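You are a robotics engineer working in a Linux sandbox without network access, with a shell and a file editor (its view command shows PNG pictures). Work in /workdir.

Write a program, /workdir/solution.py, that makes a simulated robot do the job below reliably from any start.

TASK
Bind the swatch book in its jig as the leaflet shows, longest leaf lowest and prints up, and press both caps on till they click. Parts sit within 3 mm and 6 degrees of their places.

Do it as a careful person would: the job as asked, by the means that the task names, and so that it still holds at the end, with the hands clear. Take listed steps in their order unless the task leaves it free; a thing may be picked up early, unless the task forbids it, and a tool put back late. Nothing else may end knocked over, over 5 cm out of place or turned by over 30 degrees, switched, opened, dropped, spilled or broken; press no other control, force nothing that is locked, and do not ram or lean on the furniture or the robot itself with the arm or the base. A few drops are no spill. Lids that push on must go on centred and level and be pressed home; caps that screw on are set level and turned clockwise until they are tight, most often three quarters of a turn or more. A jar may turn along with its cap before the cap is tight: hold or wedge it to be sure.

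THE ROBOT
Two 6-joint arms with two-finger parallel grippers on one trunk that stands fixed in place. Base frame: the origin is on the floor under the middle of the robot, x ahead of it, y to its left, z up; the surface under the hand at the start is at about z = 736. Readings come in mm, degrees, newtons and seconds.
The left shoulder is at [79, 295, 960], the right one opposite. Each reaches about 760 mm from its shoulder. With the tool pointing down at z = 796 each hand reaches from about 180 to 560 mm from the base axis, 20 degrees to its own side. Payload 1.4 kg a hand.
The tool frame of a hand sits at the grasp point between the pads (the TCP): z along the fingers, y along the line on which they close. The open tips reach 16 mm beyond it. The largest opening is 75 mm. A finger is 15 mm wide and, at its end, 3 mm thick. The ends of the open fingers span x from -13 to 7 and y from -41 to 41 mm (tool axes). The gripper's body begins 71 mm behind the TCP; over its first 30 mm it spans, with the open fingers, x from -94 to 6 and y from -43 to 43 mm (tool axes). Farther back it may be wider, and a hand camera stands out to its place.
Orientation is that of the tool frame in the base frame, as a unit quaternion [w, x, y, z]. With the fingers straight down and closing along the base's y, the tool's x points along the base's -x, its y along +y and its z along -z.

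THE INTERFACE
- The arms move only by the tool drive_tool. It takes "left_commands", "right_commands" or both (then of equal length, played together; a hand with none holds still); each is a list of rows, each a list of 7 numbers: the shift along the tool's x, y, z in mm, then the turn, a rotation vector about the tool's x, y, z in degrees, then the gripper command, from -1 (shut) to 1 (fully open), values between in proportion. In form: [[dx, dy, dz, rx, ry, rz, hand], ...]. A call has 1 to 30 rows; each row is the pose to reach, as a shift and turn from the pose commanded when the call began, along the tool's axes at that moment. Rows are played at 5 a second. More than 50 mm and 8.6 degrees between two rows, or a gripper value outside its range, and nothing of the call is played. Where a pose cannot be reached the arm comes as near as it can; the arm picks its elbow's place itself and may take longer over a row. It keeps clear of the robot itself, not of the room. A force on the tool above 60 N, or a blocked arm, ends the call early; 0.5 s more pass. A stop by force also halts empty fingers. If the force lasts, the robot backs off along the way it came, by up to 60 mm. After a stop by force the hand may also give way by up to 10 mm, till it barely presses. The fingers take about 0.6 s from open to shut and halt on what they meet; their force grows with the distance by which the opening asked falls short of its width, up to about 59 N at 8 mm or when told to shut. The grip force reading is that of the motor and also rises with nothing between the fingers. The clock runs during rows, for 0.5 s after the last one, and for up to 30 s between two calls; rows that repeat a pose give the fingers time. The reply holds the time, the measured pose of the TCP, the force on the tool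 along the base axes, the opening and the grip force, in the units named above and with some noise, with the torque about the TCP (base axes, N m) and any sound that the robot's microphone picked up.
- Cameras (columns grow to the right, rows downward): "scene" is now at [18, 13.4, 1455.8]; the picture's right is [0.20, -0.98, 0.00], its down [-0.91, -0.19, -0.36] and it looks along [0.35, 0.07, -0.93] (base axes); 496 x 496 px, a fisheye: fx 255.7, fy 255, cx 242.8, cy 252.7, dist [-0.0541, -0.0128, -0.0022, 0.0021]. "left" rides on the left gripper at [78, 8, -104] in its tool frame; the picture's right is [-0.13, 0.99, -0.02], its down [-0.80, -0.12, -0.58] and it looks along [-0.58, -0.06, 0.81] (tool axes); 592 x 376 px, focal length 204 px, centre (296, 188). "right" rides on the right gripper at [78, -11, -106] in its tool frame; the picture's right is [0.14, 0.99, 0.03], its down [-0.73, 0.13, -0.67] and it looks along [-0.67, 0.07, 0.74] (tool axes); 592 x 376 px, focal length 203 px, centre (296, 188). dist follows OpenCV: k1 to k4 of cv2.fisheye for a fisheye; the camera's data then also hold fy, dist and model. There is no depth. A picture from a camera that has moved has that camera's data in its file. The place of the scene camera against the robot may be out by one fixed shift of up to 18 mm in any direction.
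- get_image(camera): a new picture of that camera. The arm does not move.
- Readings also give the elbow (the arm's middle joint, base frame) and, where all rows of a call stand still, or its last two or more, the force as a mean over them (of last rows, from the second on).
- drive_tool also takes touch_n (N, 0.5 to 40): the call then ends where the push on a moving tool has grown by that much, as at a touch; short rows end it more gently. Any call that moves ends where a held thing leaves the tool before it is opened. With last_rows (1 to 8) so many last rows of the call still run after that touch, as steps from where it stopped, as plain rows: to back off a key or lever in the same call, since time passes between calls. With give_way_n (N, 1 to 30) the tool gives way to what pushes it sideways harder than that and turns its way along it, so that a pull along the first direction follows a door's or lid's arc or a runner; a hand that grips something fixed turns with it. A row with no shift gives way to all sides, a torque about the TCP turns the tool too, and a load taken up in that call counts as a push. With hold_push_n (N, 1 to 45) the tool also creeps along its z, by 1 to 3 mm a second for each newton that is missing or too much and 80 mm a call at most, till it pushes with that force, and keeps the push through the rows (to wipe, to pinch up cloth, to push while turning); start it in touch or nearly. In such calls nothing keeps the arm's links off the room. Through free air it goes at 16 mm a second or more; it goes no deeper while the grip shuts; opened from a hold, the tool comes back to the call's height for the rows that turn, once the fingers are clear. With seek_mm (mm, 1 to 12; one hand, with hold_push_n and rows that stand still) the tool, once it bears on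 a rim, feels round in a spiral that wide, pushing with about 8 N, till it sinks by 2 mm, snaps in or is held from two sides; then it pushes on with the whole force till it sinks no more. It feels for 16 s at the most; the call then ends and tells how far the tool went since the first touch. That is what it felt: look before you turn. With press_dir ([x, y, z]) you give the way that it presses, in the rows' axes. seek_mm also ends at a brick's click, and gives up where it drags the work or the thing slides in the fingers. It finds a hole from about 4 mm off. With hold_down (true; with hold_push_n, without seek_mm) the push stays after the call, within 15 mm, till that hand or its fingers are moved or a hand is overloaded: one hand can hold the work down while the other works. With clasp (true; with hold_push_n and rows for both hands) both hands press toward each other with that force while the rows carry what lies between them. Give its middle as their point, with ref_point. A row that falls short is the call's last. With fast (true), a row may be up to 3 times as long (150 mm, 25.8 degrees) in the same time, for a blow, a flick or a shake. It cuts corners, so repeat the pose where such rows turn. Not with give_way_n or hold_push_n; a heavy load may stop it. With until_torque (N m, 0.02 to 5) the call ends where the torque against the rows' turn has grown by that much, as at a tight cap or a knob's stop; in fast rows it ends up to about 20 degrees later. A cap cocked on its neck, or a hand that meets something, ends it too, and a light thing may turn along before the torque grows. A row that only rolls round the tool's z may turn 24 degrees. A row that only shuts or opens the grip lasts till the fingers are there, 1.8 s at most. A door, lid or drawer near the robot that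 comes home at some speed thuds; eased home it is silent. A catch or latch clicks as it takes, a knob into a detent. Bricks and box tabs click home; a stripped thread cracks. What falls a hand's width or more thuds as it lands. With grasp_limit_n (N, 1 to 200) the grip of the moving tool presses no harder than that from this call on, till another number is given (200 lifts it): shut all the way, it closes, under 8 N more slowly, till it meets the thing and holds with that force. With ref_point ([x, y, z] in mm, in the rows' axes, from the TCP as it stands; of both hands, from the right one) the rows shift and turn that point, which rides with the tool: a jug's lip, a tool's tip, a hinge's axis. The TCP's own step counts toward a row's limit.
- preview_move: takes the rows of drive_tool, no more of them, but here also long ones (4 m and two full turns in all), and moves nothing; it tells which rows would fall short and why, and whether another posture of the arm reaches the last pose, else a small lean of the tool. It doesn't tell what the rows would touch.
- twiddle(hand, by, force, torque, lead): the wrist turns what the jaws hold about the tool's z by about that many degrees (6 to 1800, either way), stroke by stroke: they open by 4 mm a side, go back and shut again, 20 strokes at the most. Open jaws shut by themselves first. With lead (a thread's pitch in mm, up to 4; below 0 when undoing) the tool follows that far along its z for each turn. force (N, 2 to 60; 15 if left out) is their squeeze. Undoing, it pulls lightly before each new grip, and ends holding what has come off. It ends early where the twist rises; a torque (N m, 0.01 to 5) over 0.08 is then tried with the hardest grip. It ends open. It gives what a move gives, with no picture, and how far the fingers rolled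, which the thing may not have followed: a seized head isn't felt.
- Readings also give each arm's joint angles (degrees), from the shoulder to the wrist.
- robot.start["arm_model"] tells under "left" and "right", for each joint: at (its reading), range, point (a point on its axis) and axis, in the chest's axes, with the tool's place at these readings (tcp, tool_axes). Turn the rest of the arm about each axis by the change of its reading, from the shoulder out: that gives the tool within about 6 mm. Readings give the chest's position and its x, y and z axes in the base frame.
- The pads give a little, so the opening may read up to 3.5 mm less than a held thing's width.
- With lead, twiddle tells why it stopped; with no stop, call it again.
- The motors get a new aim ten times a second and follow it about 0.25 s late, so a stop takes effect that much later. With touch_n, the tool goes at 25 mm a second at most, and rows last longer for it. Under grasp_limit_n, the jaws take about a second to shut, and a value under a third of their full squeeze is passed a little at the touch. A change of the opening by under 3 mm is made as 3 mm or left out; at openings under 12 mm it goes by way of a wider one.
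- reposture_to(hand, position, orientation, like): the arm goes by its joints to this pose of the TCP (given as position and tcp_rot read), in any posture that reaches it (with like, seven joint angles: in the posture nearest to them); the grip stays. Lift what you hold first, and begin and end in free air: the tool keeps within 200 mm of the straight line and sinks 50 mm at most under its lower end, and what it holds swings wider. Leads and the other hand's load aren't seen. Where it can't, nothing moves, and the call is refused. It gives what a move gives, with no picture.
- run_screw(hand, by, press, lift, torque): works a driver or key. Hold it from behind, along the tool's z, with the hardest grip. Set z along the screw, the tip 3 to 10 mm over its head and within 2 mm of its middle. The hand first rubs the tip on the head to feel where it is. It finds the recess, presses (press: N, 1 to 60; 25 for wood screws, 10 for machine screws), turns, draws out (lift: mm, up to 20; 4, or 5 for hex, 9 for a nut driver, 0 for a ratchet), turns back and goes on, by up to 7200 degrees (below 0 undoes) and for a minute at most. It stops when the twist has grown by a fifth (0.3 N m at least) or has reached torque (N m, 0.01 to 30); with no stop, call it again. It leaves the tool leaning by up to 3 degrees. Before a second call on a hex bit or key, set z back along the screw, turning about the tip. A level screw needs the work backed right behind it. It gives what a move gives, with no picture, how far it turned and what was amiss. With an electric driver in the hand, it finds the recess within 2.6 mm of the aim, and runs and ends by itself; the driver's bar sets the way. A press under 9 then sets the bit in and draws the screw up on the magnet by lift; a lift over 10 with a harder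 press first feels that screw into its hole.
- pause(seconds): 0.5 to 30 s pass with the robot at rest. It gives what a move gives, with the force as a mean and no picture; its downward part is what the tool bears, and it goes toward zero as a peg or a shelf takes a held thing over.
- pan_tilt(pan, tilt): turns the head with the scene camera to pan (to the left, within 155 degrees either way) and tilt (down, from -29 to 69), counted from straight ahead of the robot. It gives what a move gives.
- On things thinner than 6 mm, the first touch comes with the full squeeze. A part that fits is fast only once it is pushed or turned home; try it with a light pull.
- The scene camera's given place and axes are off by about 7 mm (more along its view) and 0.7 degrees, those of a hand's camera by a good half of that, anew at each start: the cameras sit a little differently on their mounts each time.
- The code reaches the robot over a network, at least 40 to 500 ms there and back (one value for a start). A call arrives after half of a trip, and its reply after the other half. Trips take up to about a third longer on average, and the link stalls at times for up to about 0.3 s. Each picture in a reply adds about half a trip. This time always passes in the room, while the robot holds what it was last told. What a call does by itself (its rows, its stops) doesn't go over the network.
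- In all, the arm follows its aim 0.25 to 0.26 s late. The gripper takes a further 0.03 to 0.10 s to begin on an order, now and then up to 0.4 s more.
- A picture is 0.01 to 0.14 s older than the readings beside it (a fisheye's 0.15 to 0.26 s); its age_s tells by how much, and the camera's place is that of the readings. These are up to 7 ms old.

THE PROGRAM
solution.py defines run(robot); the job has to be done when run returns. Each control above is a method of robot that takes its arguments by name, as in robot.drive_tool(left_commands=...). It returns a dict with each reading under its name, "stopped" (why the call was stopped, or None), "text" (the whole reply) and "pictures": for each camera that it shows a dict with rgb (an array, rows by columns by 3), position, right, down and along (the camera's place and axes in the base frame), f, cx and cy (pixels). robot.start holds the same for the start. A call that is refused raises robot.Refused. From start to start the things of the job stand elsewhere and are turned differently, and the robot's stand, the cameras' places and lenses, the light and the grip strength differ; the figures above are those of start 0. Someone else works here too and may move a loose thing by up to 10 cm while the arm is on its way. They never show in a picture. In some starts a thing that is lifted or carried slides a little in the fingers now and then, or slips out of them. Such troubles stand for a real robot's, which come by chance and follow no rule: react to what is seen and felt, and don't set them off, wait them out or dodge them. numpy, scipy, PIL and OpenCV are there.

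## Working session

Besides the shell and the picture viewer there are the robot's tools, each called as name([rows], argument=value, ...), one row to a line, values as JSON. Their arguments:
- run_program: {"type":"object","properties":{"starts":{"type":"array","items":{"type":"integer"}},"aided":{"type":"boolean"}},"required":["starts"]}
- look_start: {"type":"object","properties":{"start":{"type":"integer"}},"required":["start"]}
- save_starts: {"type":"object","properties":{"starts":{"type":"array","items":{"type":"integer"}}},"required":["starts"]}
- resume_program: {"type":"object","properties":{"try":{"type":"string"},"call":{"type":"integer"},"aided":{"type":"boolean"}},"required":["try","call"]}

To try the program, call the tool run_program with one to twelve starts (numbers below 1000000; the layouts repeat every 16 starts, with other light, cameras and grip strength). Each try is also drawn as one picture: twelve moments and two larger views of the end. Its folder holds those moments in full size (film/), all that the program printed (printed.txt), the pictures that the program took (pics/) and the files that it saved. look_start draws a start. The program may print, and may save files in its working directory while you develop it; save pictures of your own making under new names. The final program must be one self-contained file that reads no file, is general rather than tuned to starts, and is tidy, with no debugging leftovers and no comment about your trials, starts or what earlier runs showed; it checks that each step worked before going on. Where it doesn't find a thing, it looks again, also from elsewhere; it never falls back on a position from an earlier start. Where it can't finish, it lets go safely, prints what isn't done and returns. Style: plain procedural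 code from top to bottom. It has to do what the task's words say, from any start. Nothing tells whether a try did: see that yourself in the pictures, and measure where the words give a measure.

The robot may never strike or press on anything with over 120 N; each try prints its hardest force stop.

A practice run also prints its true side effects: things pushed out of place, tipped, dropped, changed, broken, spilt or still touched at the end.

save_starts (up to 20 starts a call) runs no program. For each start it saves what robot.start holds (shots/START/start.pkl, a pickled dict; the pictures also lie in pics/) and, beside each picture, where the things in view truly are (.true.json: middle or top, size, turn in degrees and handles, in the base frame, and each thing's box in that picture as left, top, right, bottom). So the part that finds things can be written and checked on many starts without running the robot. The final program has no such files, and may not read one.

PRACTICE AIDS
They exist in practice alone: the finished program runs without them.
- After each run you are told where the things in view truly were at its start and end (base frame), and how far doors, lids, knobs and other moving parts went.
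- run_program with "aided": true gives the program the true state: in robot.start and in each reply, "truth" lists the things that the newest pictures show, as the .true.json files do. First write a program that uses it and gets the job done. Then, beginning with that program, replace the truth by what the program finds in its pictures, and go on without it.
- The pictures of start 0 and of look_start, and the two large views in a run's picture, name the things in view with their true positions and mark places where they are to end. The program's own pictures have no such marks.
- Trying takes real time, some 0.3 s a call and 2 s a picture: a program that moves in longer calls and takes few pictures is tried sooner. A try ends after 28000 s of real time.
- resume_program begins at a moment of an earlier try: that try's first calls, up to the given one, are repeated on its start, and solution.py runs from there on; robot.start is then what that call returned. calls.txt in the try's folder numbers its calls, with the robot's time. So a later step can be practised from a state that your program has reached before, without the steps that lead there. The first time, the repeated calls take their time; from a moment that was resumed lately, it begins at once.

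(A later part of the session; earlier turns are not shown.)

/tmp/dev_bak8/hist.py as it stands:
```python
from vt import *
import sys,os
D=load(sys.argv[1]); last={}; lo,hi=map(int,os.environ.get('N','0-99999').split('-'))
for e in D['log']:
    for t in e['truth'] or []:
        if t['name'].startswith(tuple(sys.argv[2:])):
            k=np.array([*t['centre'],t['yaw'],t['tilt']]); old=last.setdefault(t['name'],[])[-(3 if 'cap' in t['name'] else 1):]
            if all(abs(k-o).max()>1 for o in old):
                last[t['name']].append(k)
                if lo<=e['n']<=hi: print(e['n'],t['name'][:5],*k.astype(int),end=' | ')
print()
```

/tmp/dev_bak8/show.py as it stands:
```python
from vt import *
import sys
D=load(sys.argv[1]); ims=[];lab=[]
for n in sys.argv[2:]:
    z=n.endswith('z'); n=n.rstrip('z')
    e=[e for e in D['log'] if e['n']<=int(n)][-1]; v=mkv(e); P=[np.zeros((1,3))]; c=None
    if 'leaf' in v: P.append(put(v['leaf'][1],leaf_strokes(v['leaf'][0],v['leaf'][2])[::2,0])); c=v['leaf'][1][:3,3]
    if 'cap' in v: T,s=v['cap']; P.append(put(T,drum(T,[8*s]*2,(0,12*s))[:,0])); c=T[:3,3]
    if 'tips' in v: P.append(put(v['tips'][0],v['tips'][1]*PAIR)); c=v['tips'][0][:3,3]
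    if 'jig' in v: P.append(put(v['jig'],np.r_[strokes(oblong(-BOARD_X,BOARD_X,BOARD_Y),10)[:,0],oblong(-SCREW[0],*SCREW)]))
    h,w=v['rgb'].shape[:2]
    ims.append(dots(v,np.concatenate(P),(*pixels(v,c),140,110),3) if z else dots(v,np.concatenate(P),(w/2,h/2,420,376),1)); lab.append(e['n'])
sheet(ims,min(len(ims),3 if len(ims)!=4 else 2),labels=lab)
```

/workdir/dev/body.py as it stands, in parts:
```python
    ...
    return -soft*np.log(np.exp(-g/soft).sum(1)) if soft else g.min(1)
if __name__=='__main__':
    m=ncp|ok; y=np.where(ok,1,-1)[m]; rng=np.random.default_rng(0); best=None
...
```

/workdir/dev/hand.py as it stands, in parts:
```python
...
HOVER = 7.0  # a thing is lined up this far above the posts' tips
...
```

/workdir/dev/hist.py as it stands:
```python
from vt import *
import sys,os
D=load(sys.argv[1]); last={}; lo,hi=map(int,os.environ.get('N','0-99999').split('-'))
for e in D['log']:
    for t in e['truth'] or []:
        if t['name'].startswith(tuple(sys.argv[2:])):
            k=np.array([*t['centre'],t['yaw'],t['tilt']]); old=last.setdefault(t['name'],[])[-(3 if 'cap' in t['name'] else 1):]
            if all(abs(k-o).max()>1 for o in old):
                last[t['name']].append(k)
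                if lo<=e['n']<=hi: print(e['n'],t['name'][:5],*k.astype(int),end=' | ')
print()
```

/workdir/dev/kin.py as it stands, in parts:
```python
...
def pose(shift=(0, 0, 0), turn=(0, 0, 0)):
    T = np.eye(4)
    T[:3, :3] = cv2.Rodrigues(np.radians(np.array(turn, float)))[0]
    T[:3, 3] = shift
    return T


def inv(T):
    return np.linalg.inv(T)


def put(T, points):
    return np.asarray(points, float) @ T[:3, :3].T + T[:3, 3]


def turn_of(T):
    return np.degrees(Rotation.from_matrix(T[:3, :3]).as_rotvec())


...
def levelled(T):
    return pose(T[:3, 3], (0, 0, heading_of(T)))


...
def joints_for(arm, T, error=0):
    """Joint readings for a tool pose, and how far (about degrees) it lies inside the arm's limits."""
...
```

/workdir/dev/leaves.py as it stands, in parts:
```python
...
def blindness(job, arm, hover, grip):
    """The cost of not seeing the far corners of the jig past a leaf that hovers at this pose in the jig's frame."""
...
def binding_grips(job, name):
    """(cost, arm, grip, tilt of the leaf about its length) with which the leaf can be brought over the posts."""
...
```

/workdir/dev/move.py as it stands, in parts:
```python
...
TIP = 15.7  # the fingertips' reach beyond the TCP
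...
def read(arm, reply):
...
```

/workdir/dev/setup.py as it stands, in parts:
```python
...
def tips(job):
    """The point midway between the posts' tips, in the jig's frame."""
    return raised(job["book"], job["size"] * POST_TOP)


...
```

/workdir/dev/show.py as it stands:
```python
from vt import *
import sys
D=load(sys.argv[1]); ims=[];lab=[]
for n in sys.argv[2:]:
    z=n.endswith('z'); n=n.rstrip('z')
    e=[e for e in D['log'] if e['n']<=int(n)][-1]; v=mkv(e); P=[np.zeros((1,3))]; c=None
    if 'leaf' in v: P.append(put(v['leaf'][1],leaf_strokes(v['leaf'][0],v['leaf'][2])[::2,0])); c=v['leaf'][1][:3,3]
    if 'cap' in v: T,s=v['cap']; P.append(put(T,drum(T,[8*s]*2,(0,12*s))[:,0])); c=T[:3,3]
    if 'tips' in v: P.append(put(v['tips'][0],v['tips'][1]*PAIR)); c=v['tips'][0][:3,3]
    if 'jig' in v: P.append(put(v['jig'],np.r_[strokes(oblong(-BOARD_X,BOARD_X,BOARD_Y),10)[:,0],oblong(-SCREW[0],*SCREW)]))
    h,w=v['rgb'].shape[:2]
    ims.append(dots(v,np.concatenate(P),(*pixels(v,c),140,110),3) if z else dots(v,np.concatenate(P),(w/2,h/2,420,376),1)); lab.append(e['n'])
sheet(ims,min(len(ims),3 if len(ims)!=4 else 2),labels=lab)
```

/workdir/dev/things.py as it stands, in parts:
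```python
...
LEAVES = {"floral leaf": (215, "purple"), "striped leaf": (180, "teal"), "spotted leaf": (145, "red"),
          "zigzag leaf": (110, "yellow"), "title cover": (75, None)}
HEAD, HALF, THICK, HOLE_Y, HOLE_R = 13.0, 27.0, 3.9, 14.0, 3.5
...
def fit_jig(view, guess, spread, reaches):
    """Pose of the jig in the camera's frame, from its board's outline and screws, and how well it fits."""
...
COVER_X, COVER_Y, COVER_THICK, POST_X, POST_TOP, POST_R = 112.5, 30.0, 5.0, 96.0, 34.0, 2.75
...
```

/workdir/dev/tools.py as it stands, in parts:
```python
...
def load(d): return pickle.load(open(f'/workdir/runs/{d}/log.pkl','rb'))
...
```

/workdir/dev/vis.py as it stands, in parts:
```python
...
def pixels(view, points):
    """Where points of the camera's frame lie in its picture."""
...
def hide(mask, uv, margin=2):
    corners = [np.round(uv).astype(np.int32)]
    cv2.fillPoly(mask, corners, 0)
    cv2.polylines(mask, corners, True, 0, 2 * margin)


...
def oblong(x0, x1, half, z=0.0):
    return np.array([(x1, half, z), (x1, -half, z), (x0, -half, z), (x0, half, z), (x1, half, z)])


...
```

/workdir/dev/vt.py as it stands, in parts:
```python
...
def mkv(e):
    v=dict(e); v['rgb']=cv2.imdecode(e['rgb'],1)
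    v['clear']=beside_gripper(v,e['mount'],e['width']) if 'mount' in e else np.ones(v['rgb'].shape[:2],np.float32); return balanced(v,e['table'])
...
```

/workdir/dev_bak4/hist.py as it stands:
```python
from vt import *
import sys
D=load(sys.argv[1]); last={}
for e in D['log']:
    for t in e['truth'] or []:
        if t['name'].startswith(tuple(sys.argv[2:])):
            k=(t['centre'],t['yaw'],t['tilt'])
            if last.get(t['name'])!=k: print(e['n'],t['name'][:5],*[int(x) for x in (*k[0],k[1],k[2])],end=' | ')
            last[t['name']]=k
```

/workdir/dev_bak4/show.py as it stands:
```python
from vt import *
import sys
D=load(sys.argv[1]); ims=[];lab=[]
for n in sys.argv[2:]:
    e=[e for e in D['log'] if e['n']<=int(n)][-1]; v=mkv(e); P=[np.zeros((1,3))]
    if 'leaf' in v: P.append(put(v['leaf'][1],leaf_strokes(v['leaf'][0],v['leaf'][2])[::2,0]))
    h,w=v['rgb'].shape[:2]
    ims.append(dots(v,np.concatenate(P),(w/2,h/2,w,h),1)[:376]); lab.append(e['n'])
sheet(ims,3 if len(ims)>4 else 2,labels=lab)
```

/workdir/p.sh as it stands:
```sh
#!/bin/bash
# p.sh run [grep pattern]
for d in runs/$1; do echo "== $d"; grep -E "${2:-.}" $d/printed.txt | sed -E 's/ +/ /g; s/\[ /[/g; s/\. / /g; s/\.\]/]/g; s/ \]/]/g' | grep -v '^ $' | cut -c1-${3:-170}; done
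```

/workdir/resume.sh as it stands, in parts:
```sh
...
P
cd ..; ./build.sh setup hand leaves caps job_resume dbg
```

```bash
cd /workdir; ./p.sh '044_start1615' '^#(1[1-4][0-9]|1[7-9][0-9]|2[0-3][0-9]) ' 90 | grep -v take | head -50; cd dev; python3 -W ignore show.py 044_start1615 112 179 187 189 215 239;  ../p.sh >/dev/null 2>&1; cd ..; ./p.sh '044_start1604' 'press|REPLY|on post' 100 | tail -24
```

```text
== runs/044_start1615
#110 held [-1.2 -0.3 -0.6 -0.1 0 -0.4]
#112 tips [113.1 14.56] 0.848 True
#122 hover [-4.4 -3.8 11.2 -0.7 -0.4 -0.4] taps 7 elbow 56
#128 hover [2.3 -3 13.9 -0.7 -2.4 0] taps 5 elbow 56
#133 hover [1.3 -5.2 12.4 -1.3 -1.9 -0.2] taps 4 elbow 56
#138 hover [-1.6 -2.2 6.5 -0.4 -0.3 0.1] taps 2 elbow 55
#140 hover [1.8 -2.5 10.2 -0.6 -1.3 -0.1] taps 1 elbow 55
#142 entered [-1.2 1.3 -9.4 0.8 -0.9 -0.1]
#144 down -1.15
#145 hover [-1 0.8 0 0.3 0.3 -0] taps 1 elbow 57
#149 bound floral leaf 0.871 [-1.1 -0.9 0.9 0.1 -0.2 -0.4] 1.07
#149 tips [111.27 13.99] 0.473 True
#149 CHECKPOINT striped leaf
#170 hover [0.8 -6.2 -11.1 1.9 -0.4 0.6] taps 1 elbow 109
#172 high 0.838 [-0 -0.4 -0.9 0 -0.2 0.2] 3.29 -0.434
#173 width 57.1 57.7
#175 held [0 -0.1 -0.2 -0 -0.3 -0.2]
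#179 tips [111.45 14.4] 0.962 True
#185 hover [0.4 -4.2 7.2 -1.4 -0.3 -0.1] taps 3 elbow 60
#187 hover [1.9 -2.5 10.2 -1.1 -1 -0.5] taps 1 elbow 60
#189 entered [1.4 -3.4 -0.8 -1.2 -1.2 0.4]
#191 entered [1.6 -4.1 0.2 -1.5 -1.5 -0] again
#194 tips [113.32 12.68] 0.785 True
#202 hover [-6 -4.6 7.9 -0.7 -0.2 -0.5] taps 5 elbow 58
#206 hover [2.1 -3.9 12.1 -0.8 -3 0.2] taps 3 elbow 58
#211 hover [1.2 -3.4 12.6 -0.6 -3.4 -0.1] taps 4 elbow 58
#220 hover [-0.8 -2.5 9.9 -0.9 -0 -0.1] taps 6 elbow 56
#222 hover [1.7 -3 12.8 -1 -1.4 0.3] taps 1 elbow 56
#228 hover [-2 -1.1 8.1 -0.3 -0 -0.7] taps 3 elbow 56
#232 hover [1.6 -2.7 10.3 -1.2 -1 0.3] taps 3 elbow 56
#235 hover [1.6 -3.8 9.6 -1.3 -0.9 -0.1] taps 2 elbow 56
#237 entered [4 -5.5 -0.8 -1.1 -0.9 -0.1]
#239 jig quality 0.4
#239 SETBACK the jig is not where it was expected
== runs/044_start1604
#471 on post 0.955 [-0.4 -0.1 -5.1 0.5 0.2 0]
#488 press 8 [-3.6, 1.5, 7.5]
#489 REPLY ['heard: snap']
#489 press 14 [6.9, -5.3, 15.2]
#490 pressed [-1 2.1 -4.5 -0.6 -0.4 0]
#496 on post 0.909 [-0 -0.4 -5.4 0.5 0.2 -0]
#585 on post 1 [-0.3 -0.9 -3.9 0.1 0.3 -0]
#599 press 8 [-5.7, 3.0, 6.3]
#600 REPLY ['heard: snap']
#600 press 14 [-3.9, 2.6, 13.2]
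#601 pressed [-0.1 0.6 -3.1 0.1 -0.5 -0]
#607 on post 1 [-0.2 0.2 -3.8 0 0.3 -0]
```

View /workdir/pics/a.png

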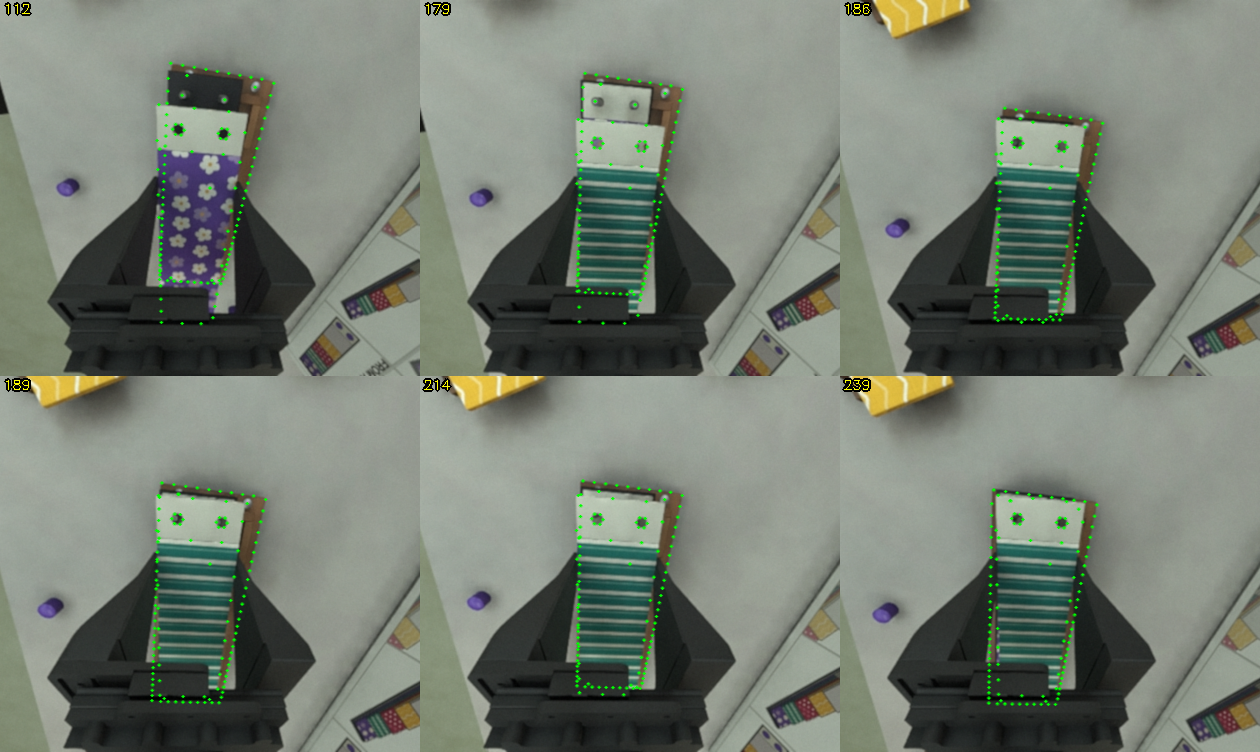

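```bash
cd /workdir/dev; N=440-700 python3 hist.py 044_start1604 post back; N=100-300 python3 hist.py 044_start1615 floral striped back; python3 - <<'P'
from vt import *
D=load('044_start1615')
for e in D['log']:
    if 110<e['n']<240 and 'jig' in e:
        X=inv(D['job']['jig'])@e['pose']@e['jig']; print(e['n'],round(e['jq'],2),X[:3,3].round(1),turn_of(X).round(1),e['joints'].round(1))
D=load('044_start1604')
print([ (t['centre'],t['foot_top_z'],t['tilt']) for t in D['log'][-2]['truth'] if t['name'] in('post cap','back cover','title cover')])
P
```

```text
449 post  387 -5 775 -157 1 | 453 post  466 72 815 52 1 | 456 post  478 91 804 53 1 | 467 post  476 92 793 52 1 | 471 post  476 92 788 52 4 | 503 post  417 -444 752 65 0 | 518 post  416 -444 778 64 0 | 525 post  391 -4 752 62 0 | 525 post  476 92 787 52 4 | 562 post  388 -3 776 62 1 | 566 post  493 73 813 -98 1 | 569 post  506 90 806 -98 3 | 569 post  476 92 787 52 4 | 581 post  505 92 792 -98 3 | 585 post  505 92 787 -100 4 | 601 post  505 91 785 -100 2 | 601 post  476 92 787 52 4 | 607 post  505 92 785 -100 4 | 
110 flora 442 -151 761 -95 1 | 112 flora 531 -126 804 -92 1 | 115 flora 535 -110 794 -93 0 | 123 flora 535 -103 792 -93 2 | 129 flora 537 -104 792 -93 2 | 136 flora 534 -107 789 -93 1 | 139 flora 535 -104 789 -93 1 | 142 flora 530 -106 772 -93 2 | 144 flora 530 -107 754 -93 2 | 149 flora 531 -106 751 -93 0 | 175 strip 419 -377 784 73 0 | 179 strip 536 -115 804 -93 1 | 182 strip 537 -88 789 -93 1 | 186 strip 536 -86 789 -93 2 | 189 strip 536 -87 780 -93 1 | 189 back  532 -108 762 -93 0 | 191 flora 533 -105 751 -94 0 | 194 strip 528 -106 787 -92 2 | 197 strip 538 -93 789 -94 1 | 203 strip 539 -85 790 -93 3 | 214 strip 537 -88 790 -93 1 | 221 strip 538 -85 791 -93 1 | 225 strip 536 -89 786 -94 2 | 229 strip 539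 -85 786 -93 1 | 237 flora 534 -102 751 -94 0 | 237 strip 539 -83 781 -93 1 | 237 back  533 -105 762 -94 0 | 239 strip 542 -82 780 -93 1 | 239 back  535 -104 762 -94 0 | 248 strip 421 -374 757 73 0 | 266 strip 415 -373 785 73 0 | 270 strip 535 -111 802 -93 1 | 273 strip 542 -84 789 -94 2 | 282 strip 540 -79 787 -95 3 | 291 flora 536 -100 751 -95 0 | 291 strip 540 -80 777 -95 3 | 291 back  536 -102 762 -95 0 | 294 strip 533 -98 786 -94 2 | 297 strip 543 -86 793 -95 1 | 
112 0.71 [-0.   1.3 -1.3] [ 0.1 -0.6 -0.1] [ 19.   57.1  58.7  58.6 -10.5 109.4]
115 0.8 [ 4.1  2.5 -3.8] [ 0.1 -0.  -0.1] [ 20.9  59.7  56.   57.6 -10.7 112. ]
123 0.86 [ 3.7  1.3 -3.4] [-0.  -0.1 -0.1] [ 20.8  59.8  56.3  56.4 -12.9 111.6]
129 0.65 [ 3.8  1.3 -3.4] [-0.  -0.3  0.1] [ 20.8  59.7  56.6  56.  -12.3 111.7]
136 0.92 [ 4.3  2.7 -4.5] [-0.  -0.2 -0. ] [ 21.1  60.5  55.8  57.4 -11.1 111.7]
139 0.83 [ 3.7  1.6 -4.9] [ 0.  -0.3 -0. ] [ 21.   60.5  55.7  57.  -12.1 111.8]
142 0.95 [ 4.   2.5 -4.9] [-0.  -0.2  0. ] [ 21.   62.2  56.7  55.8 -11.9 111.9]
144 0.92 [ 4.3  3.3 -4.6] [ 0. -0.  0.] [ 21.4  63.8  57.6  53.4 -10.7 112.4]
149 0.85 [ 1.7 -0.2 -2.1] [-0.1 -0.3 -0.4] [ 20.9  56.1  58.9  56.5 -13.9 115.1]
179 0.8 [ 3.9  1.5 -5.6] [-0.2  0.1  0.2] [ 18.1  56.6  61.7  54.1 -14.4 109.8]
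182 0.91 [ 4.8  2.8 -4.8] [ 0.  -0.2  0. ] [ 21.1  59.   60.6  51.2 -14.2 112.7]
186 0.75 [ 4.2  2.3 -4.3] [-0. -0. -0.] [ 21.   58.8  60.8  51.3 -14.8 112.6]
189 0.76 [ 4.1  2.7 -4.7] [-0.  -0.1 -0. ] [ 20.9  60.   60.9  50.1 -14.7 112.3]
191 0.72 [ 4.7  2.7 -4.9] [-0.1  0.1 -0. ] [ 21.   60.1  60.8  49.9 -14.7 112.3]
194 0.78 [ 0.8  0.1 -3.7] [-0.3 -0.2 -0.2] [ 19.1  58.   62.3  53.4 -14.  110.1]
197 0.74 [ 4.4  2.2 -5.6] [-0.  -0.3  0.1] [ 20.6  60.   58.5  53.5 -13.9 113. ]
203 0.59 [ 4.1  1.8 -5.5] [-0.  -0.5  0.1] [ 20.5  59.8  59.   52.  -16.4 112.6]
207 0.95 [ 3.9  1.3 -5.3] [-0.  -0.3  0. ] [ 20.5  59.8  58.9  52.3 -16.3 112.8]
214 0.91 [ 4.3  1.8 -7. ] [ 0.1 -0.3  0.1] [ 21.3  60.7  56.8  54.7 -13.3 113.2]
221 0.84 [ 3.7  1.5 -6.6] [-0.  -0.1 -0.1] [ 21.2  60.4  56.9  54.2 -14.1 113.1]
225 0.75 [  4.3   1.  -10. ] [-0.1 -0.1  0.1] [ 21.3  61.2  56.9  54.6 -13.1 113.6]
229 0.81 [ 4.1  0.1 -9.6] [ 0.  -0.2 -0.1] [ 21.2  61.2  56.6  53.8 -13.9 113. ]
233 0.81 [ 3.8  0.7 -8.7] [-0.  -0.2 -0.1] [ 21.2  61.1  56.8  53.6 -13.8 113.2]
237 0.67 [ 3.4  3.1 -6. ] [ 0.1 -0.5  0.1] [ 21.3  61.9  57.1  52.6 -14.3 113.1]
239 0.4 [ 3.4  2.5 -5.2] [-0. -0. -0.] [ 21.3  61.9  57.   51.7 -14.4 113.1]
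[([490.0, 67.0, 777.0], [772.0, 781.0], 4), ([505.0, 92.0, 785.0], [777.0, 793.0], 4), ([476.0, 92.0, 787.0], [779.0, 795.0], 4), ([489.0, -7.0, 772.0], [751.0, 793.0], 4)]
```

```bash
cd /workdir/dev; cat > t_jig.py <<'P'
from vt import *
import sys
def truth_err(D,e,jig):
    "error of the held leaf's middle as placed by the jig fit, jig axes"
    name,T,s=e['leaf']; t=[t for t in e['truth'] if t['name'][:5]==name[:5]]
    if not t: return None
    mid=put(inv(jig)@T,(s*(HEAD-LEAVES[name][0]/2),0,-2)); return mid-put(inv(D['job']['jig']),t[0]['centre'])
if __name__=='__main__':
  D=load(sys.argv[1]); lo,hi=map(int,sys.argv[2].split('-')); prev=[None]*3
  for e in D['log']:
    if lo<=e['n']<=hi and 'jig' in e and 'leaf' in e and e['width']<60:
        o=[truth_err(D,e,inv(e['pose'])@D['job']['jig']),truth_err(D,e,e['jig'])]; Q=[]
        for k,sz in enumerate((3,1)):
            v=mkv(e); name,T,s=e['leaf']; hide(v['clear'],pixels(v,put(T,s*oblong(HEAD-LEAVES[name][0],HEAD,HALF,-2))),4)
            g=inv(v['pose'])@levelled(D['job']['jig'] if prev[k] is None else prev[k])
            J,q=fit_jig(v,g,(3,3,sz,.5,.5,.7),(8,4))
            hide(v['clear'],pixels(v,put(J@e['book'][0],s*oblong(-POST_X-COVER_X,COVER_X-POST_X,COVER_Y,5))),2)
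            J,q=fit_jig(v,g,(3,3,sz,.5,.5,.7),(8,4)); prev[k]=v['pose']@J; o.append(truth_err(D,e,J)); Q.append(round(q,2))
        print(e['n'],*[' '.join('%5.1f'%x for x in r)+' |' for r in o],*Q)
P
python3 -W ignore t_jig.py 044_start1615 110-240; python3 -W ignore t_jig.py 044_start1631 100-330
```

```text
112  -5.4   0.2   4.3 |  -4.7  -0.9   5.7 |  -5.4  -0.3   7.8 |  -5.4  -0.8   5.5 | 0.74 0.78
115  -1.5   1.8   5.0 |  -5.5  -0.6   8.8 |  -5.3  -0.2  10.2 |  -5.6  -1.1   6.7 | 0.83 0.69
123  -2.1   0.3   6.7 |  -5.7  -1.0  10.0 |  -5.7  -0.5  11.5 |  -5.8  -1.6   8.3 | 0.8 0.85
129  -2.3   0.6   6.2 |  -5.9  -0.8   9.5 |  -6.1  -0.3  11.0 |  -6.1  -1.3   7.8 | 0.65 0.42
136  -1.6   1.8   4.9 |  -5.7  -1.0   9.4 |  -5.6  -1.0   9.5 |  -5.7  -1.7   6.7 | 0.77 0.83
139  -1.9   1.4   6.4 |  -5.3  -0.2  11.2 |  -5.4  -0.4  10.6 |  -5.3  -1.2   8.1 | 0.78 0.76
142  -2.1   1.3   4.4 |  -6.0  -1.3   9.3 |  -5.9  -1.4   8.6 |  -6.0  -1.9   6.7 | 0.84 0.87
144  -1.4   1.1   5.7 |  -5.7  -2.2  10.3 |  -5.7  -2.2  10.3 |  -5.8  -2.6   8.8 | 0.82 0.78
179  -1.5   1.3   6.3 |  -5.5  -0.5  12.0 |  -4.8  -0.7  11.2 |  -4.8  -1.0   9.8 | 0.88 0.84
182  -1.3   1.8   5.4 |  -5.9  -1.0  10.1 |  -5.9  -0.6  11.2 |  -5.8  -1.3   9.0 | 0.81 0.82
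186  -2.1   2.3   7.8 |  -6.3   0.0  12.1 |  -6.1   0.4  13.4 |  -6.3  -0.1  11.4 | 0.79 0.83
189  -1.6   0.8   5.2 |  -5.7  -1.9   9.9 |  -5.5  -1.7  10.2 |  -5.6  -2.2   8.8 | 0.79 0.88
191  -1.8   1.5   5.4 |  -6.6  -1.2  10.4 |  -6.3  -1.1  10.4 |  -6.3  -1.5   9.1 | 0.7 0.77
194  -4.6  -0.5   7.0 |  -5.3  -0.8  10.7 |  -4.9  -1.0   9.8 |  -4.9  -0.9  10.3 | 0.91 0.91
197  -1.5   1.9   5.4 |  -5.6  -0.4  10.9 |  -5.9  -0.8   9.6 |  -6.0  -1.0   8.9 | 0.77 0.72
203  -1.6   1.5   5.0 |  -5.3  -0.3  10.2 |  -6.0  -0.7   9.0 |  -6.0  -0.9   8.5 | 0.5 0.5
207  -2.4   0.9   5.9 |  -6.1  -0.5  11.1 |  -6.5  -1.0   9.9 |  -6.5  -1.1   9.4 | 0.55 0.55
214  -1.2   1.5   5.3 |  -5.3  -0.2  12.2 |  -5.5  -0.6  10.8 |  -5.6  -1.1   9.1 | 0.78 0.74
221  -2.1   0.8   5.6 |  -5.7  -0.6  12.2 |  -5.5  -1.0  10.9 |  -5.7  -1.3   9.3 | 0.65 0.57
225  -1.2   2.1   4.4 |  -5.4   1.0  14.4 |  -5.4  -0.3  10.0 |  -5.5  -0.7   8.3 | 0.84 0.84
229  -2.1   0.6   5.8 |  -6.0   0.6  15.3 |  -6.1  -1.4   9.2 |  -6.1  -1.2   9.7 | 0.54 0.43
233  -2.4   1.7   6.2 |  -6.1   1.1  14.7 |  -6.1  -0.5   9.7 |  -6.1  -0.3  10.1 | 0.62 0.6
237  -2.5   1.4   3.6 |  -5.6  -1.7   9.3 |  -6.0  -1.8   8.6 |  -6.1  -2.3   7.6 | 0.54 0.43
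239  -1.8   1.2   5.7 |  -5.2  -1.3  10.9 |  -5.6  -1.3  10.8 |  -5.5  -1.7   9.8 | 0.3 0.3
114  -4.5   0.9  -8.6 |  -0.8  -1.3  -7.7 |  -1.1  -0.8  -5.4 |  -1.1  -1.3  -7.5 | 0.91 0.89
117  -1.2   2.6  -7.4 |  -1.8  -0.9  -4.6 |  -1.7  -0.5  -3.6 |  -1.9  -1.0  -5.7 | 0.82 0.76
122  -2.1   2.3  -5.0 |  -2.0  -0.2  -2.6 |  -2.0   0.2  -1.7 |  -2.0  -0.4  -3.5 | 0.77 0.68
125  -2.1   1.7  -5.5 |  -2.0  -1.0  -3.4 |  -1.9  -0.4  -2.1 |  -2.0  -1.1  -3.9 | 0.75 0.7
133  -0.8   2.6  -5.9 |  -1.6  -0.8  -3.0 |  -1.4  -0.3  -2.0 |  -1.5  -1.0  -4.1 | 0.88 0.83
137  -1.2   2.7  -5.3 |  -1.6  -0.3  -3.7 |  -1.4   0.5  -1.6 |  -1.5  -0.2  -3.5 | 0.77 0.8
140  -1.9   1.8  -8.0 |  -1.9  -1.8  -4.6 |  -1.8  -1.3  -3.3 |  -1.9  -2.2  -5.7 | 0.84 0.87
142  -1.8   2.5  -8.5 |  -2.1  -1.0  -4.6 |  -2.0  -0.5  -3.2 |  -2.2  -1.4  -5.7 | 0.9 0.9
144  -1.1   3.8  -6.1 |  -1.6  -1.4  -2.8 |  -1.5  -0.7  -1.1 |  -1.6  -1.1  -2.6 | 1.0 1.0
173  -2.8   2.2  -1.7 |  -2.5  -1.2   0.1 |  -2.8  -0.7   3.2 |  -2.9  -0.9   2.2 | 0.85 0.88
176  -2.4   1.4  -1.9 |  -3.2  -2.1   1.2 |  -3.1  -1.5   3.1 |  -3.1  -1.8   2.1 | 0.96 0.96
182  -3.1   2.1  -0.7 |  -2.6   0.0   2.5 |  -2.7   0.5   3.9 |  -2.7   0.3   3.3 | 0.95 0.95
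185  -2.0   2.6  -0.9 |  -2.6  -0.6   1.1 |  -2.6   0.1   3.4 |  -2.6   0.0   3.1 | 0.88 0.88
193  -2.1   1.4  -0.5 |  -3.1  -1.6   2.2 |  -3.0  -0.9   4.2 |  -3.0  -1.1   3.6 | 0.91 0.91
196  -2.9   2.7   0.5 |  -3.1  -0.3   2.7 |  -2.9   0.6   5.3 |  -3.0   0.4   4.5 | 0.91 0.95
203  -2.8   2.8  -0.6 |  -3.4  -0.4   0.9 |  -3.0   0.8   4.1 |  -3.1   0.5   3.4 | 0.8 0.8
209  -3.0   1.2  -1.5 |  -3.4  -2.2   1.7 |  -3.2  -1.4   4.0 |  -3.3  -1.7   2.8 | 0.93 0.93
211  -3.1   2.3  -1.8 |  -3.2  -1.2   2.0 |  -3.1  -0.6   3.7 |  -3.1  -0.9   2.7 | 0.93 0.93
214  -5.2  -0.0   0.4 |  -1.8  -1.6   0.3 |  -2.0  -0.9   3.2 |  -2.0  -0.7   4.2 | 0.91 0.88
217  -1.7   2.3  -1.1 |  -2.6  -1.3   1.4 |  -2.3  -1.0   2.4 |  -2.3  -0.9   2.7 | 0.77 0.77
222  -2.6   1.2  -0.1 |  -2.6  -1.3   1.6 |  -2.6  -0.8   2.9 |  -2.5  -0.6   3.6 | 0.7 0.7
226  -1.9   4.2  -2.3 |  -2.9   0.2   0.7 |  -2.7   0.7   1.9 |  -2.8   0.7   1.6 | 0.86 0.86
229  -2.7   2.5  -2.1 |  -2.6  -0.7   0.2 |  -2.4   0.0   1.7 |  -2.4   0.1   1.8 | 0.71 0.71
238  -2.7   2.0  -1.2 |  -3.4  -1.2   0.6 |  -3.2  -0.6   2.1 |  -3.2  -0.5   2.6 | 0.81 0.88
246  -1.3   1.8  -2.0 |  -2.4  -1.3  -0.0 |  -2.2  -0.9   1.2 |  -2.2  -0.7   1.7 | 0.96 0.96
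252  -2.5   2.5  -2.0 |  -2.9  -0.6  -0.4 |  -6.7   2.4   6.6 |  -6.6   0.8   2.7 | 0.41 0.36
257  -2.2   2.7  -2.7 |  -2.8  -0.9  -1.0 |  -2.4   0.7   3.8 |  -2.5   0.0   1.7 | 0.82 0.89
262  -1.9   3.2  -3.4 |  -2.6  -0.4  -0.0 |  -2.3   0.2   1.8 |  -2.4  -0.1   1.0 | 0.96 0.96
264  -1.8   3.2  -4.0 |  -2.5  -0.3  -0.4 |  -2.3   0.1   0.8 |  -2.4  -0.0   0.5 | 0.96 0.96
267  -5.3   0.9  -2.4 |  -2.4  -0.5  -2.5 |  -2.4  -0.3  -0.9 |  -2.4   0.2   1.0 | 0.89 0.89
270  -1.2   3.4  -4.3 |  -2.2  -0.2  -1.4 |  -2.0   0.1  -1.1 |  -2.0   0.1  -0.8 | 0.88 0.85
279  -2.8   3.4  -3.5 |  -3.0   0.3  -1.8 |  -7.0   0.7  -0.6 |  -2.9   1.0   0.1 | 0.41 0.72
283  -2.0   3.8  -3.5 |  -2.5   0.9  -2.0 |  -2.3   1.2  -0.8 |  -2.3   1.4  -0.1 | 0.8 0.8
288  -1.7   3.3  -4.4 |  -2.7   0.0  -1.8 |  -2.6   0.4  -0.5 |  -2.6   0.3  -0.7 | 0.77 0.77
297  -2.1   3.5  -4.2 |  -2.5  -0.1  -2.9 |  -2.2   0.7  -0.4 |  -2.2   0.7  -0.6 | 0.87 0.9
300  -2.7   3.2  -4.4 |  -3.1   0.1  -2.8 |  -2.8   1.1   0.2 |  -2.9   0.9  -0.5 | 0.88 0.88
303  -2.4   3.3  -5.5 |  -2.9  -0.6  -2.7 |  -2.6  -0.0  -1.3 |  -2.7  -0.1  -1.6 | 1.0 1.0
305  -1.5   3.9  -5.7 |  -2.5  -0.8  -2.7 |  -2.2  -0.1  -0.9 |  -2.3  -0.2  -1.5 | 1.0 1.0
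```

```bash
cd /workdir; ls runs/044_start1615 runs/044_start1615/film; python3 -c "
import cv2
a=cv2.imread('runs/044_start1615/film.png'); print(a.shape)"; cd dev; python3 - <<'P'
from vt import *
D=load('044_start1615')
for e in D['log'][2:12:9]+D['log'][-2:-1]:
    for t in e['truth']:
        if t['name'][:4] in('back','titl'): print(e['n'],t)
P
```

```text
runs/044_start1615:
calls.txt
film
film.png
log.pkl
pics
printed.txt
solution.py

runs/044_start1615/film:
00_0s.png
01_50s.png
02_103s.png
03_207s.png
04_336s.png
05_508s.png
06_712s.png
07_887s.png
08_1092s.png
09_1476s.png
10_1751s.png
11_1971s.png
(1000, 1280, 3)
13 {'name': 'title cover', 'centre': [510.0, -408.0, 757.0], 'size': [80.0, 58.0, 4.0], 'yaw': -108.0, 'tilt': 0, 'foot_top_z': [755.0, 760.0]}
13 {'name': 'back cover', 'centre': [530.0, -109.0, 762.0], 'size': [241.0, 64.0, 36.0], 'yaw': -93.0, 'tilt': 0, 'foot_top_z': [744.0, 780.0]}
48 {'name': 'title cover', 'centre': [510.0, -408.0, 757.0], 'size': [80.0, 58.0, 4.0], 'yaw': -108.0, 'tilt': 0, 'foot_top_z': [755.0, 760.0]}
905 {'name': 'title cover', 'centre': [501.0, -420.0, 757.0], 'size': [80.0, 58.0, 4.0], 'yaw': -105.0, 'tilt': 0, 'foot_top_z': [755.0, 760.0]}
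905 {'name': 'back cover', 'centre': [535.0, -99.0, 762.0], 'size': [241.0, 64.0, 36.0], 'yaw': -94.0, 'tilt': 0, 'foot_top_z': [744.0, 780.0]}
```

View /workdir/runs/044_start1631/film.png

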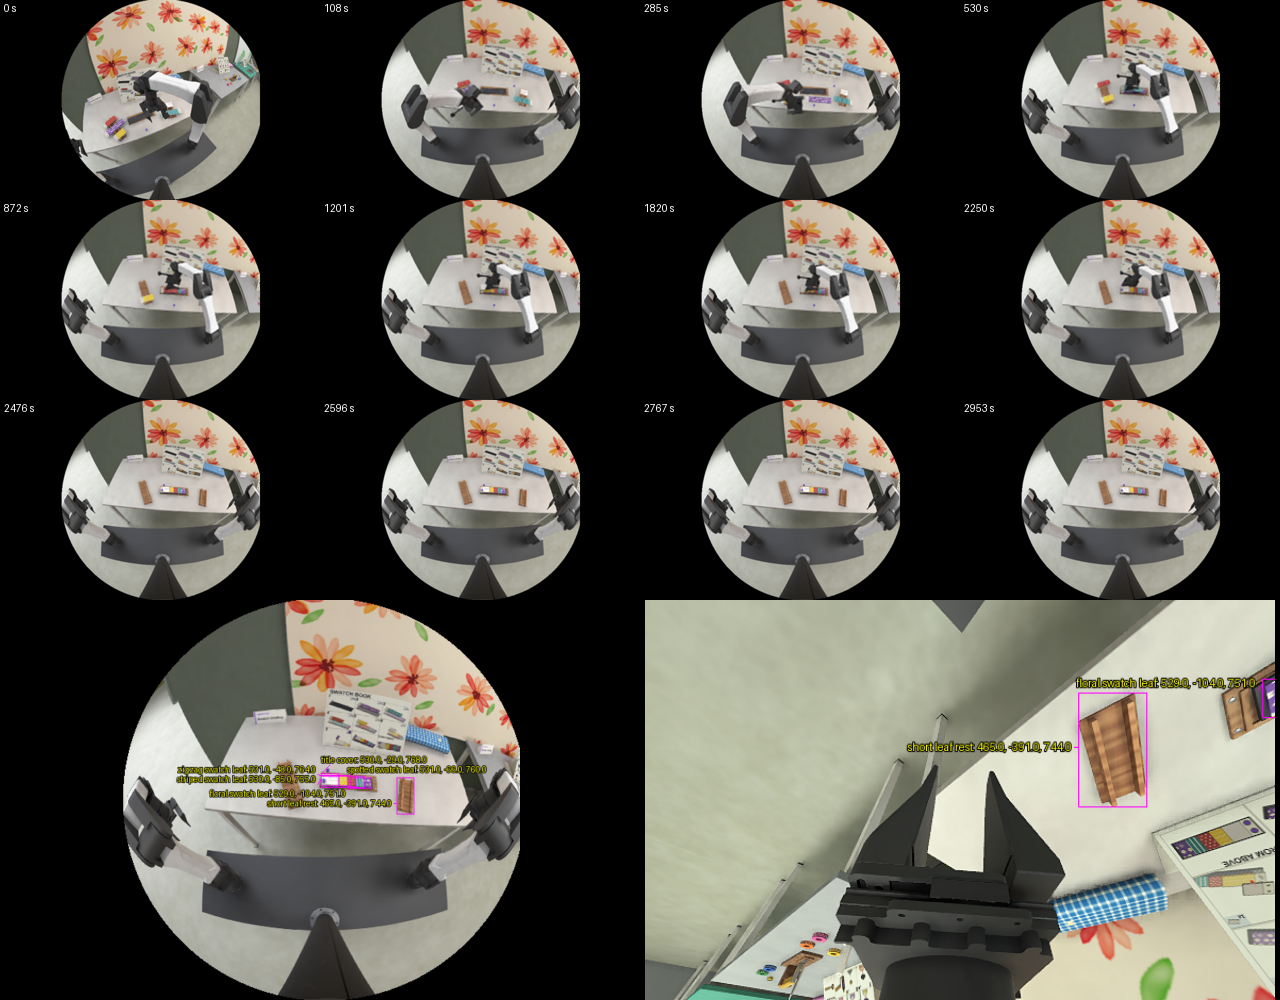

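```bash
cd /workdir; ./p.sh '044_start1631' 'CHECK|SETBACK|entered|take|found cap|plan|held cap|cap qual|shove|on post|REPLY|scene caps' 100 | head -74; cd dev; N=900-1400 python3 hist.py 044_start1631 post;  cat > /tmp/a.py <<'P'
from vt import *
for f in 'setup hand leaves caps'.split(): exec(open(f+'.py').read())
D=load('044_start1615'); job=pickle.loads(D['ckpt']['striped leaf'])
for c,arm,g,t in binding_grips(job,'striped leaf')[:22]:
    h=tips(job)@pose((0,0,HOVER+THICK),(t,0,0)); print('%.1f'%c,arm['hand'],put(g,(0,0,TIP))[0].round(),np.degrees(np.arcsin(g[2,0])).round(),t,blindness(job,arm,h,g),joints_for(arm,job['jig']@h@g,arm['error'])[0].round(),(g@arm['mount'])[0,3].round())
P
PYTHONPATH=$PYTHONPATH:. python3 -W ignore /tmp/a.py
```

```text
== runs/044_start1631
#45 CHECKPOINT floral leaf
#61 take left [-34.6 0 9.9 177.3 -0 -31.3] 0.919 [495.4 250 757.6 1.3 0.8 110.3]
#98 take right [-41.4 0 12.3 179.8 0 7.9] 0.909 [450.4 -48.3 729.7 -0.6 -0.9 85.1]
#140 entered [0.1 0.1 -3.6 0.3 -1 0.2]
#142 entered [-0 -0 -4.1 0.2 -1.2 0.2] again
#148 CHECKPOINT striped leaf
#158 take right [-32.7 0 10.6 179.3 0 15.7] 0.937 [389.2 -464.4 754.2 -1.1 -0.7 -107]
#209 entered [0.6 -0.6 -2.4 -0.2 -0.9 0.7]
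#211 entered [0.8 -0.7 -1.9 -0.3 -1.1 0.6] again
#262 entered [0.7 0.1 -1.5 0.5 -2 -0.5]
#264 entered [0.8 -0.1 -1.5 0.8 -2.3 -0.7] again
#303 entered [-1.5 -0.5 -6.2 1.2 -1.3 -0.1]
#309 CHECKPOINT spotted leaf
#326 take left [-32.2 0 8.7 173.9 -0 -46.6] 0.93 [593.3 243.2 756.1 1 0.3 110.3]
#356 take right [-41.4 0 12.3 179.8 0 7.9] 0.888 [387 -171 727.9 -1.1 0.6 114.9]
#391 entered [0 0.5 -7.4 0.1 0.1 -0.1]
#406 CHECKPOINT zigzag leaf
#422 take left [-40 0 10.8 180 0 0] 0.951 [433.7 170.6 756.4 1.7 0.8 110.4]
#446 take right [-41.4 0 12.3 179.8 0 7.9] 1 [400.6 32.9 728.5 -1.3 -0.7 115.2]
#485 entered [0.4 1.3 -5 0.3 -1.7 -0.1]
#491 CHECKPOINT title cover
#507 take right [-32.7 0 10.6 179.3 0 15.7] 1 [508.3 -392.5 750.4 -1.5 0.2 73]
#597 entered [0.7 -2.4 -0.1 0.2 -1.4 0.1]
#656 entered [0.1 -0.5 -3.1 1.5 -1.8 0]
#658 entered [0.2 -0.5 -3.1 1.5 -1.8 0.1] again
#712 entered [0.7 -1.5 5.5 1.1 -1.1 -0.1]
#770 entered [4.9 -8.8 -3.6 0.3 -0.8 -0.2]
#772 entered [4.5 -9 -3.8 0.2 -1.2 -0.4] again
#835 entered [2 -2.1 5.4 1.6 -1.9 -0.3]
#917 entered [2.3 -9.4 -3.7 0.7 -0.6 -0.3]
#919 entered [2.2 -9.5 -3.9 0.5 -1.3 -0.2] again
#984 entered [-1.6 0.2 -10.8 1.3 -0.8 0.2]
#1000 CHECKPOINT square
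#1003 CHECKPOINT 0
#1007 scene caps [(0.97, array([392., -106])), (0.93, array([602., -324])), (0.4, array([514., -192]
#1010 found cap 1 [385.7 -104.2 725.2 -0 -0.1 0]
#1010 plan right [389.2 -102.1 746.4 42.8 -159.8 5.6] [521.6 -10.1 799 -119.3 -119.3 -15.7] True
#1047 held cap [0.2 -0.3 21.8 -177.6 0.1 -24.5]
#1084 entered [1.6 -2 1.7 0.6 -1.8 -0]
#1148 entered [-0.4 0.4 -6.8 1.3 0 -0.1]
#1153 on post 1 [-0.9 0.1 -1.5 0 0.2 0]
#1174 REPLY ['heard: snap']
#1175 cap quality 0.00119
#1175 SETBACK not where it was expected
#1179 on post 1 [0.1 0.4 -2.3 0.1 0.1 -0]
#1179 CHECKPOINT 1
#1184 scene caps [(0.95, array([550., -2])), (0.93, array([602., -324])), (0.39, array([514., -192])
#1187 found cap 1 [604 -327.3 726.6 -0.2 -0 0]
#1187 plan right [600 -320.5 746.2 139.3 -80.4 37.3] [551.5 -15.2 797.5 -110.4 -110.4 -29.6] True
#1215 held cap [-4.2 0.1 21.7 173.8 -0.1 45.9]
#1249 entered [0.4 -2.4 -2.1 -0.6 -0.7 -0]
#1251 entered [0.8 -3.9 -4.9 -0.9 -1.2 0] again
#1255 on post 0 [-0.3 -0.6 0 0 -0 -0]
#1257 on post 0 [0.1 -0.5 0 0 0 -0]
#1259 on post 0 [-0.6 -2.1 0.2 0 0 0]
#1263 found cap 1 [527 -2.1 761.5 -0.2 -0.1 -0]
#1267 scene caps [(0.95, array([550., -2])), (0.92, array([650., -2])), (0.4, array([514., -192])), 
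#1270 found cap 1 [649.2 -0.8 732.3 -0 -0.1 -0]
#1281 shove [1.8 6.7 -5.7 0.3 -0.2 0.2] [-4.3, -1.2, 3.0] [-49.04 -24.89 -0]
#1283 shoved 1283 [10.2, 5.9, -3.8] [0 11.7 -0.4 -1.7 -0.1 -0.2]
#1290 found cap 0.863 [607 -18.2 729.2 -0.1 -0.1 -0]
#1295 plan right [598 -18.2 748.1 0 145 0] [437 -111.7 750.3 0 145 0] False
#1302 cap quality 0.326
#1302 SETBACK not where it was expected
#1304 found cap 0.832 [609.7 -16.8 728.6 -0 0 0]
#1309 plan right [600.8 -18.3 747.4 -12.6 144.5 4] [437.2 -113.3 750.3 -12.6 144.5 4] False
#1313 cap quality 0.227
#1313 SETBACK not where it was expected
#1315 found cap 0.858 [608.9 -23.2 728.4 -0.1 -0 0]
#1319 plan right [601.1 -27.7 747.3 -37.7 140.8 11.9] [438.2 -116.2 750.3 -37.7 140.8 11.9] False
#1326 cap quality 0.388
#1326 SETBACK not where it was expected
#1328 found cap 0.909 [607.8 -16.5 730.2 -0.1 -0.1 -0]
1047 post  386 -107 766 -171 1 | 1050 post  523 -22 801 70 2 | 1053 post  530 -4 800 68 1 | 1056 post  530 0 802 69 2 | 1059 post  531 -2 802 69 1 | 1070 post  530 -3 791 69 1 | 1075 post  528 -1 795 69 1 | 1084 post  526 -2 787 69 1 | 1087 post  523 -20 790 69 1 | 1090 post  529 -4 800 68 0 | 1096 post  532 0 805 69 2 | 1113 post  530 -3 793 69 0 | 1120 post  527 -2 795 69 1 | 1126 post  525 -2 797 68 2 | 1135 post  527 0 801 68 0 | 1139 post  527 0 805 68 1 | 1148 post  522 -3 785 68 2 | 1153 post  523 -4 780 71 0 | 1175 post  522 -4 778 71 0 | 1187 post  598 -326 741 -83 0 | 1215 post  595 -326 763 -83 1 | 1220 post  554 -26 803 66 3 | 1220 post  522 -4 779 71 0 | 1223 post  555 -5 800 66 2 | 1246 post  556 -4 803 67 4 | 1249 post  555 -5 793 67 3 | 1249 post  522 -4 779 71 0 | 1251 post  556 -5 790 67 3 | 1255 post  646 -4 741 95 180 | 1283 post  603 -22 741 104 180 | 1283 post  521 -4 779 71 0 | 
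0.8 right -40.0 10.0 0 0 [ 21.  60.  56.  58. -10. 112.] 23.0
3.1 right -40.0 5.0 -2 0 [ 23.  60.  55.  60.  -5. 114.] 34.0
3.4 right -50.0 5.0 0 0 [ 21.  61.  52.  63.  -6. 112.] 24.0
3.7 right -30.0 15.0 0 0 [ 20.  59.  59.  54. -15. 112.] 21.0
3.8 right -30.0 10.0 0 0 [ 22.  61.  53.  59. -10. 113.] 33.0
6.3 right -20.0 15.0 0 0 [ 21.  60.  57.  54. -15. 113.] 31.0
6.4 right -50.0 0.0 -2 0 [ 23.  62.  50.  64.  -0. 114.] 34.0
6.9 right -20.0 10.0 -2 0 [ 23.  60.  56.  56.  -9. 114.] 43.0
6.9 right -20.0 20.0 0 0 [ 20.  59.  62.  49. -19. 112.] 19.0
7.2 right -40.0 20.0 4 2 [ 17.  61.  58.  56. -21. 110.] -1.0
7.2 right -50.0 10.0 -6 2 [ 21.  53.  71.  46.  -8. 112.] 13.0
7.5 right -40.0 15.0 4 2 [ 19.  63.  52.  61. -16. 111.] 11.0
7.9 right -40.0 25.0 4 2 [ 16.  60.  62.  51. -26. 109.] -14.0
7.9 right -50.0 15.0 4 2 [ 18.  62.  54.  60. -16. 110.] 1.0
8.0 right -50.0 20.0 4 2 [ 16.  60.  59.  55. -21. 109.] -11.0
8.9 right -40.0 30.0 4 2 [ 15.  59.  66.  46. -31. 108.] -26.0
8.9 right -50.0 25.0 4 2 [ 15.  59.  64.  51. -26. 108.] -24.0
9.8 right -30.0 20.0 4 2 [ 18.  62.  56.  56. -21. 111.] 9.0
9.9 right -50.0 30.0 4 2 [ 14.  58.  67.  47. -31. 107.] -36.0
10.2 right -30.0 25.0 4 2 [ 17.  61.  61.  51. -26. 110.] -4.0
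11.2 right -30.0 30.0 4 2 [ 16.  60.  65.  46. -31. 110.] -16.0
12.7 right -20.0 25.0 4 2 [ 18.  61.  59.  52. -26. 111.] 6.0
```

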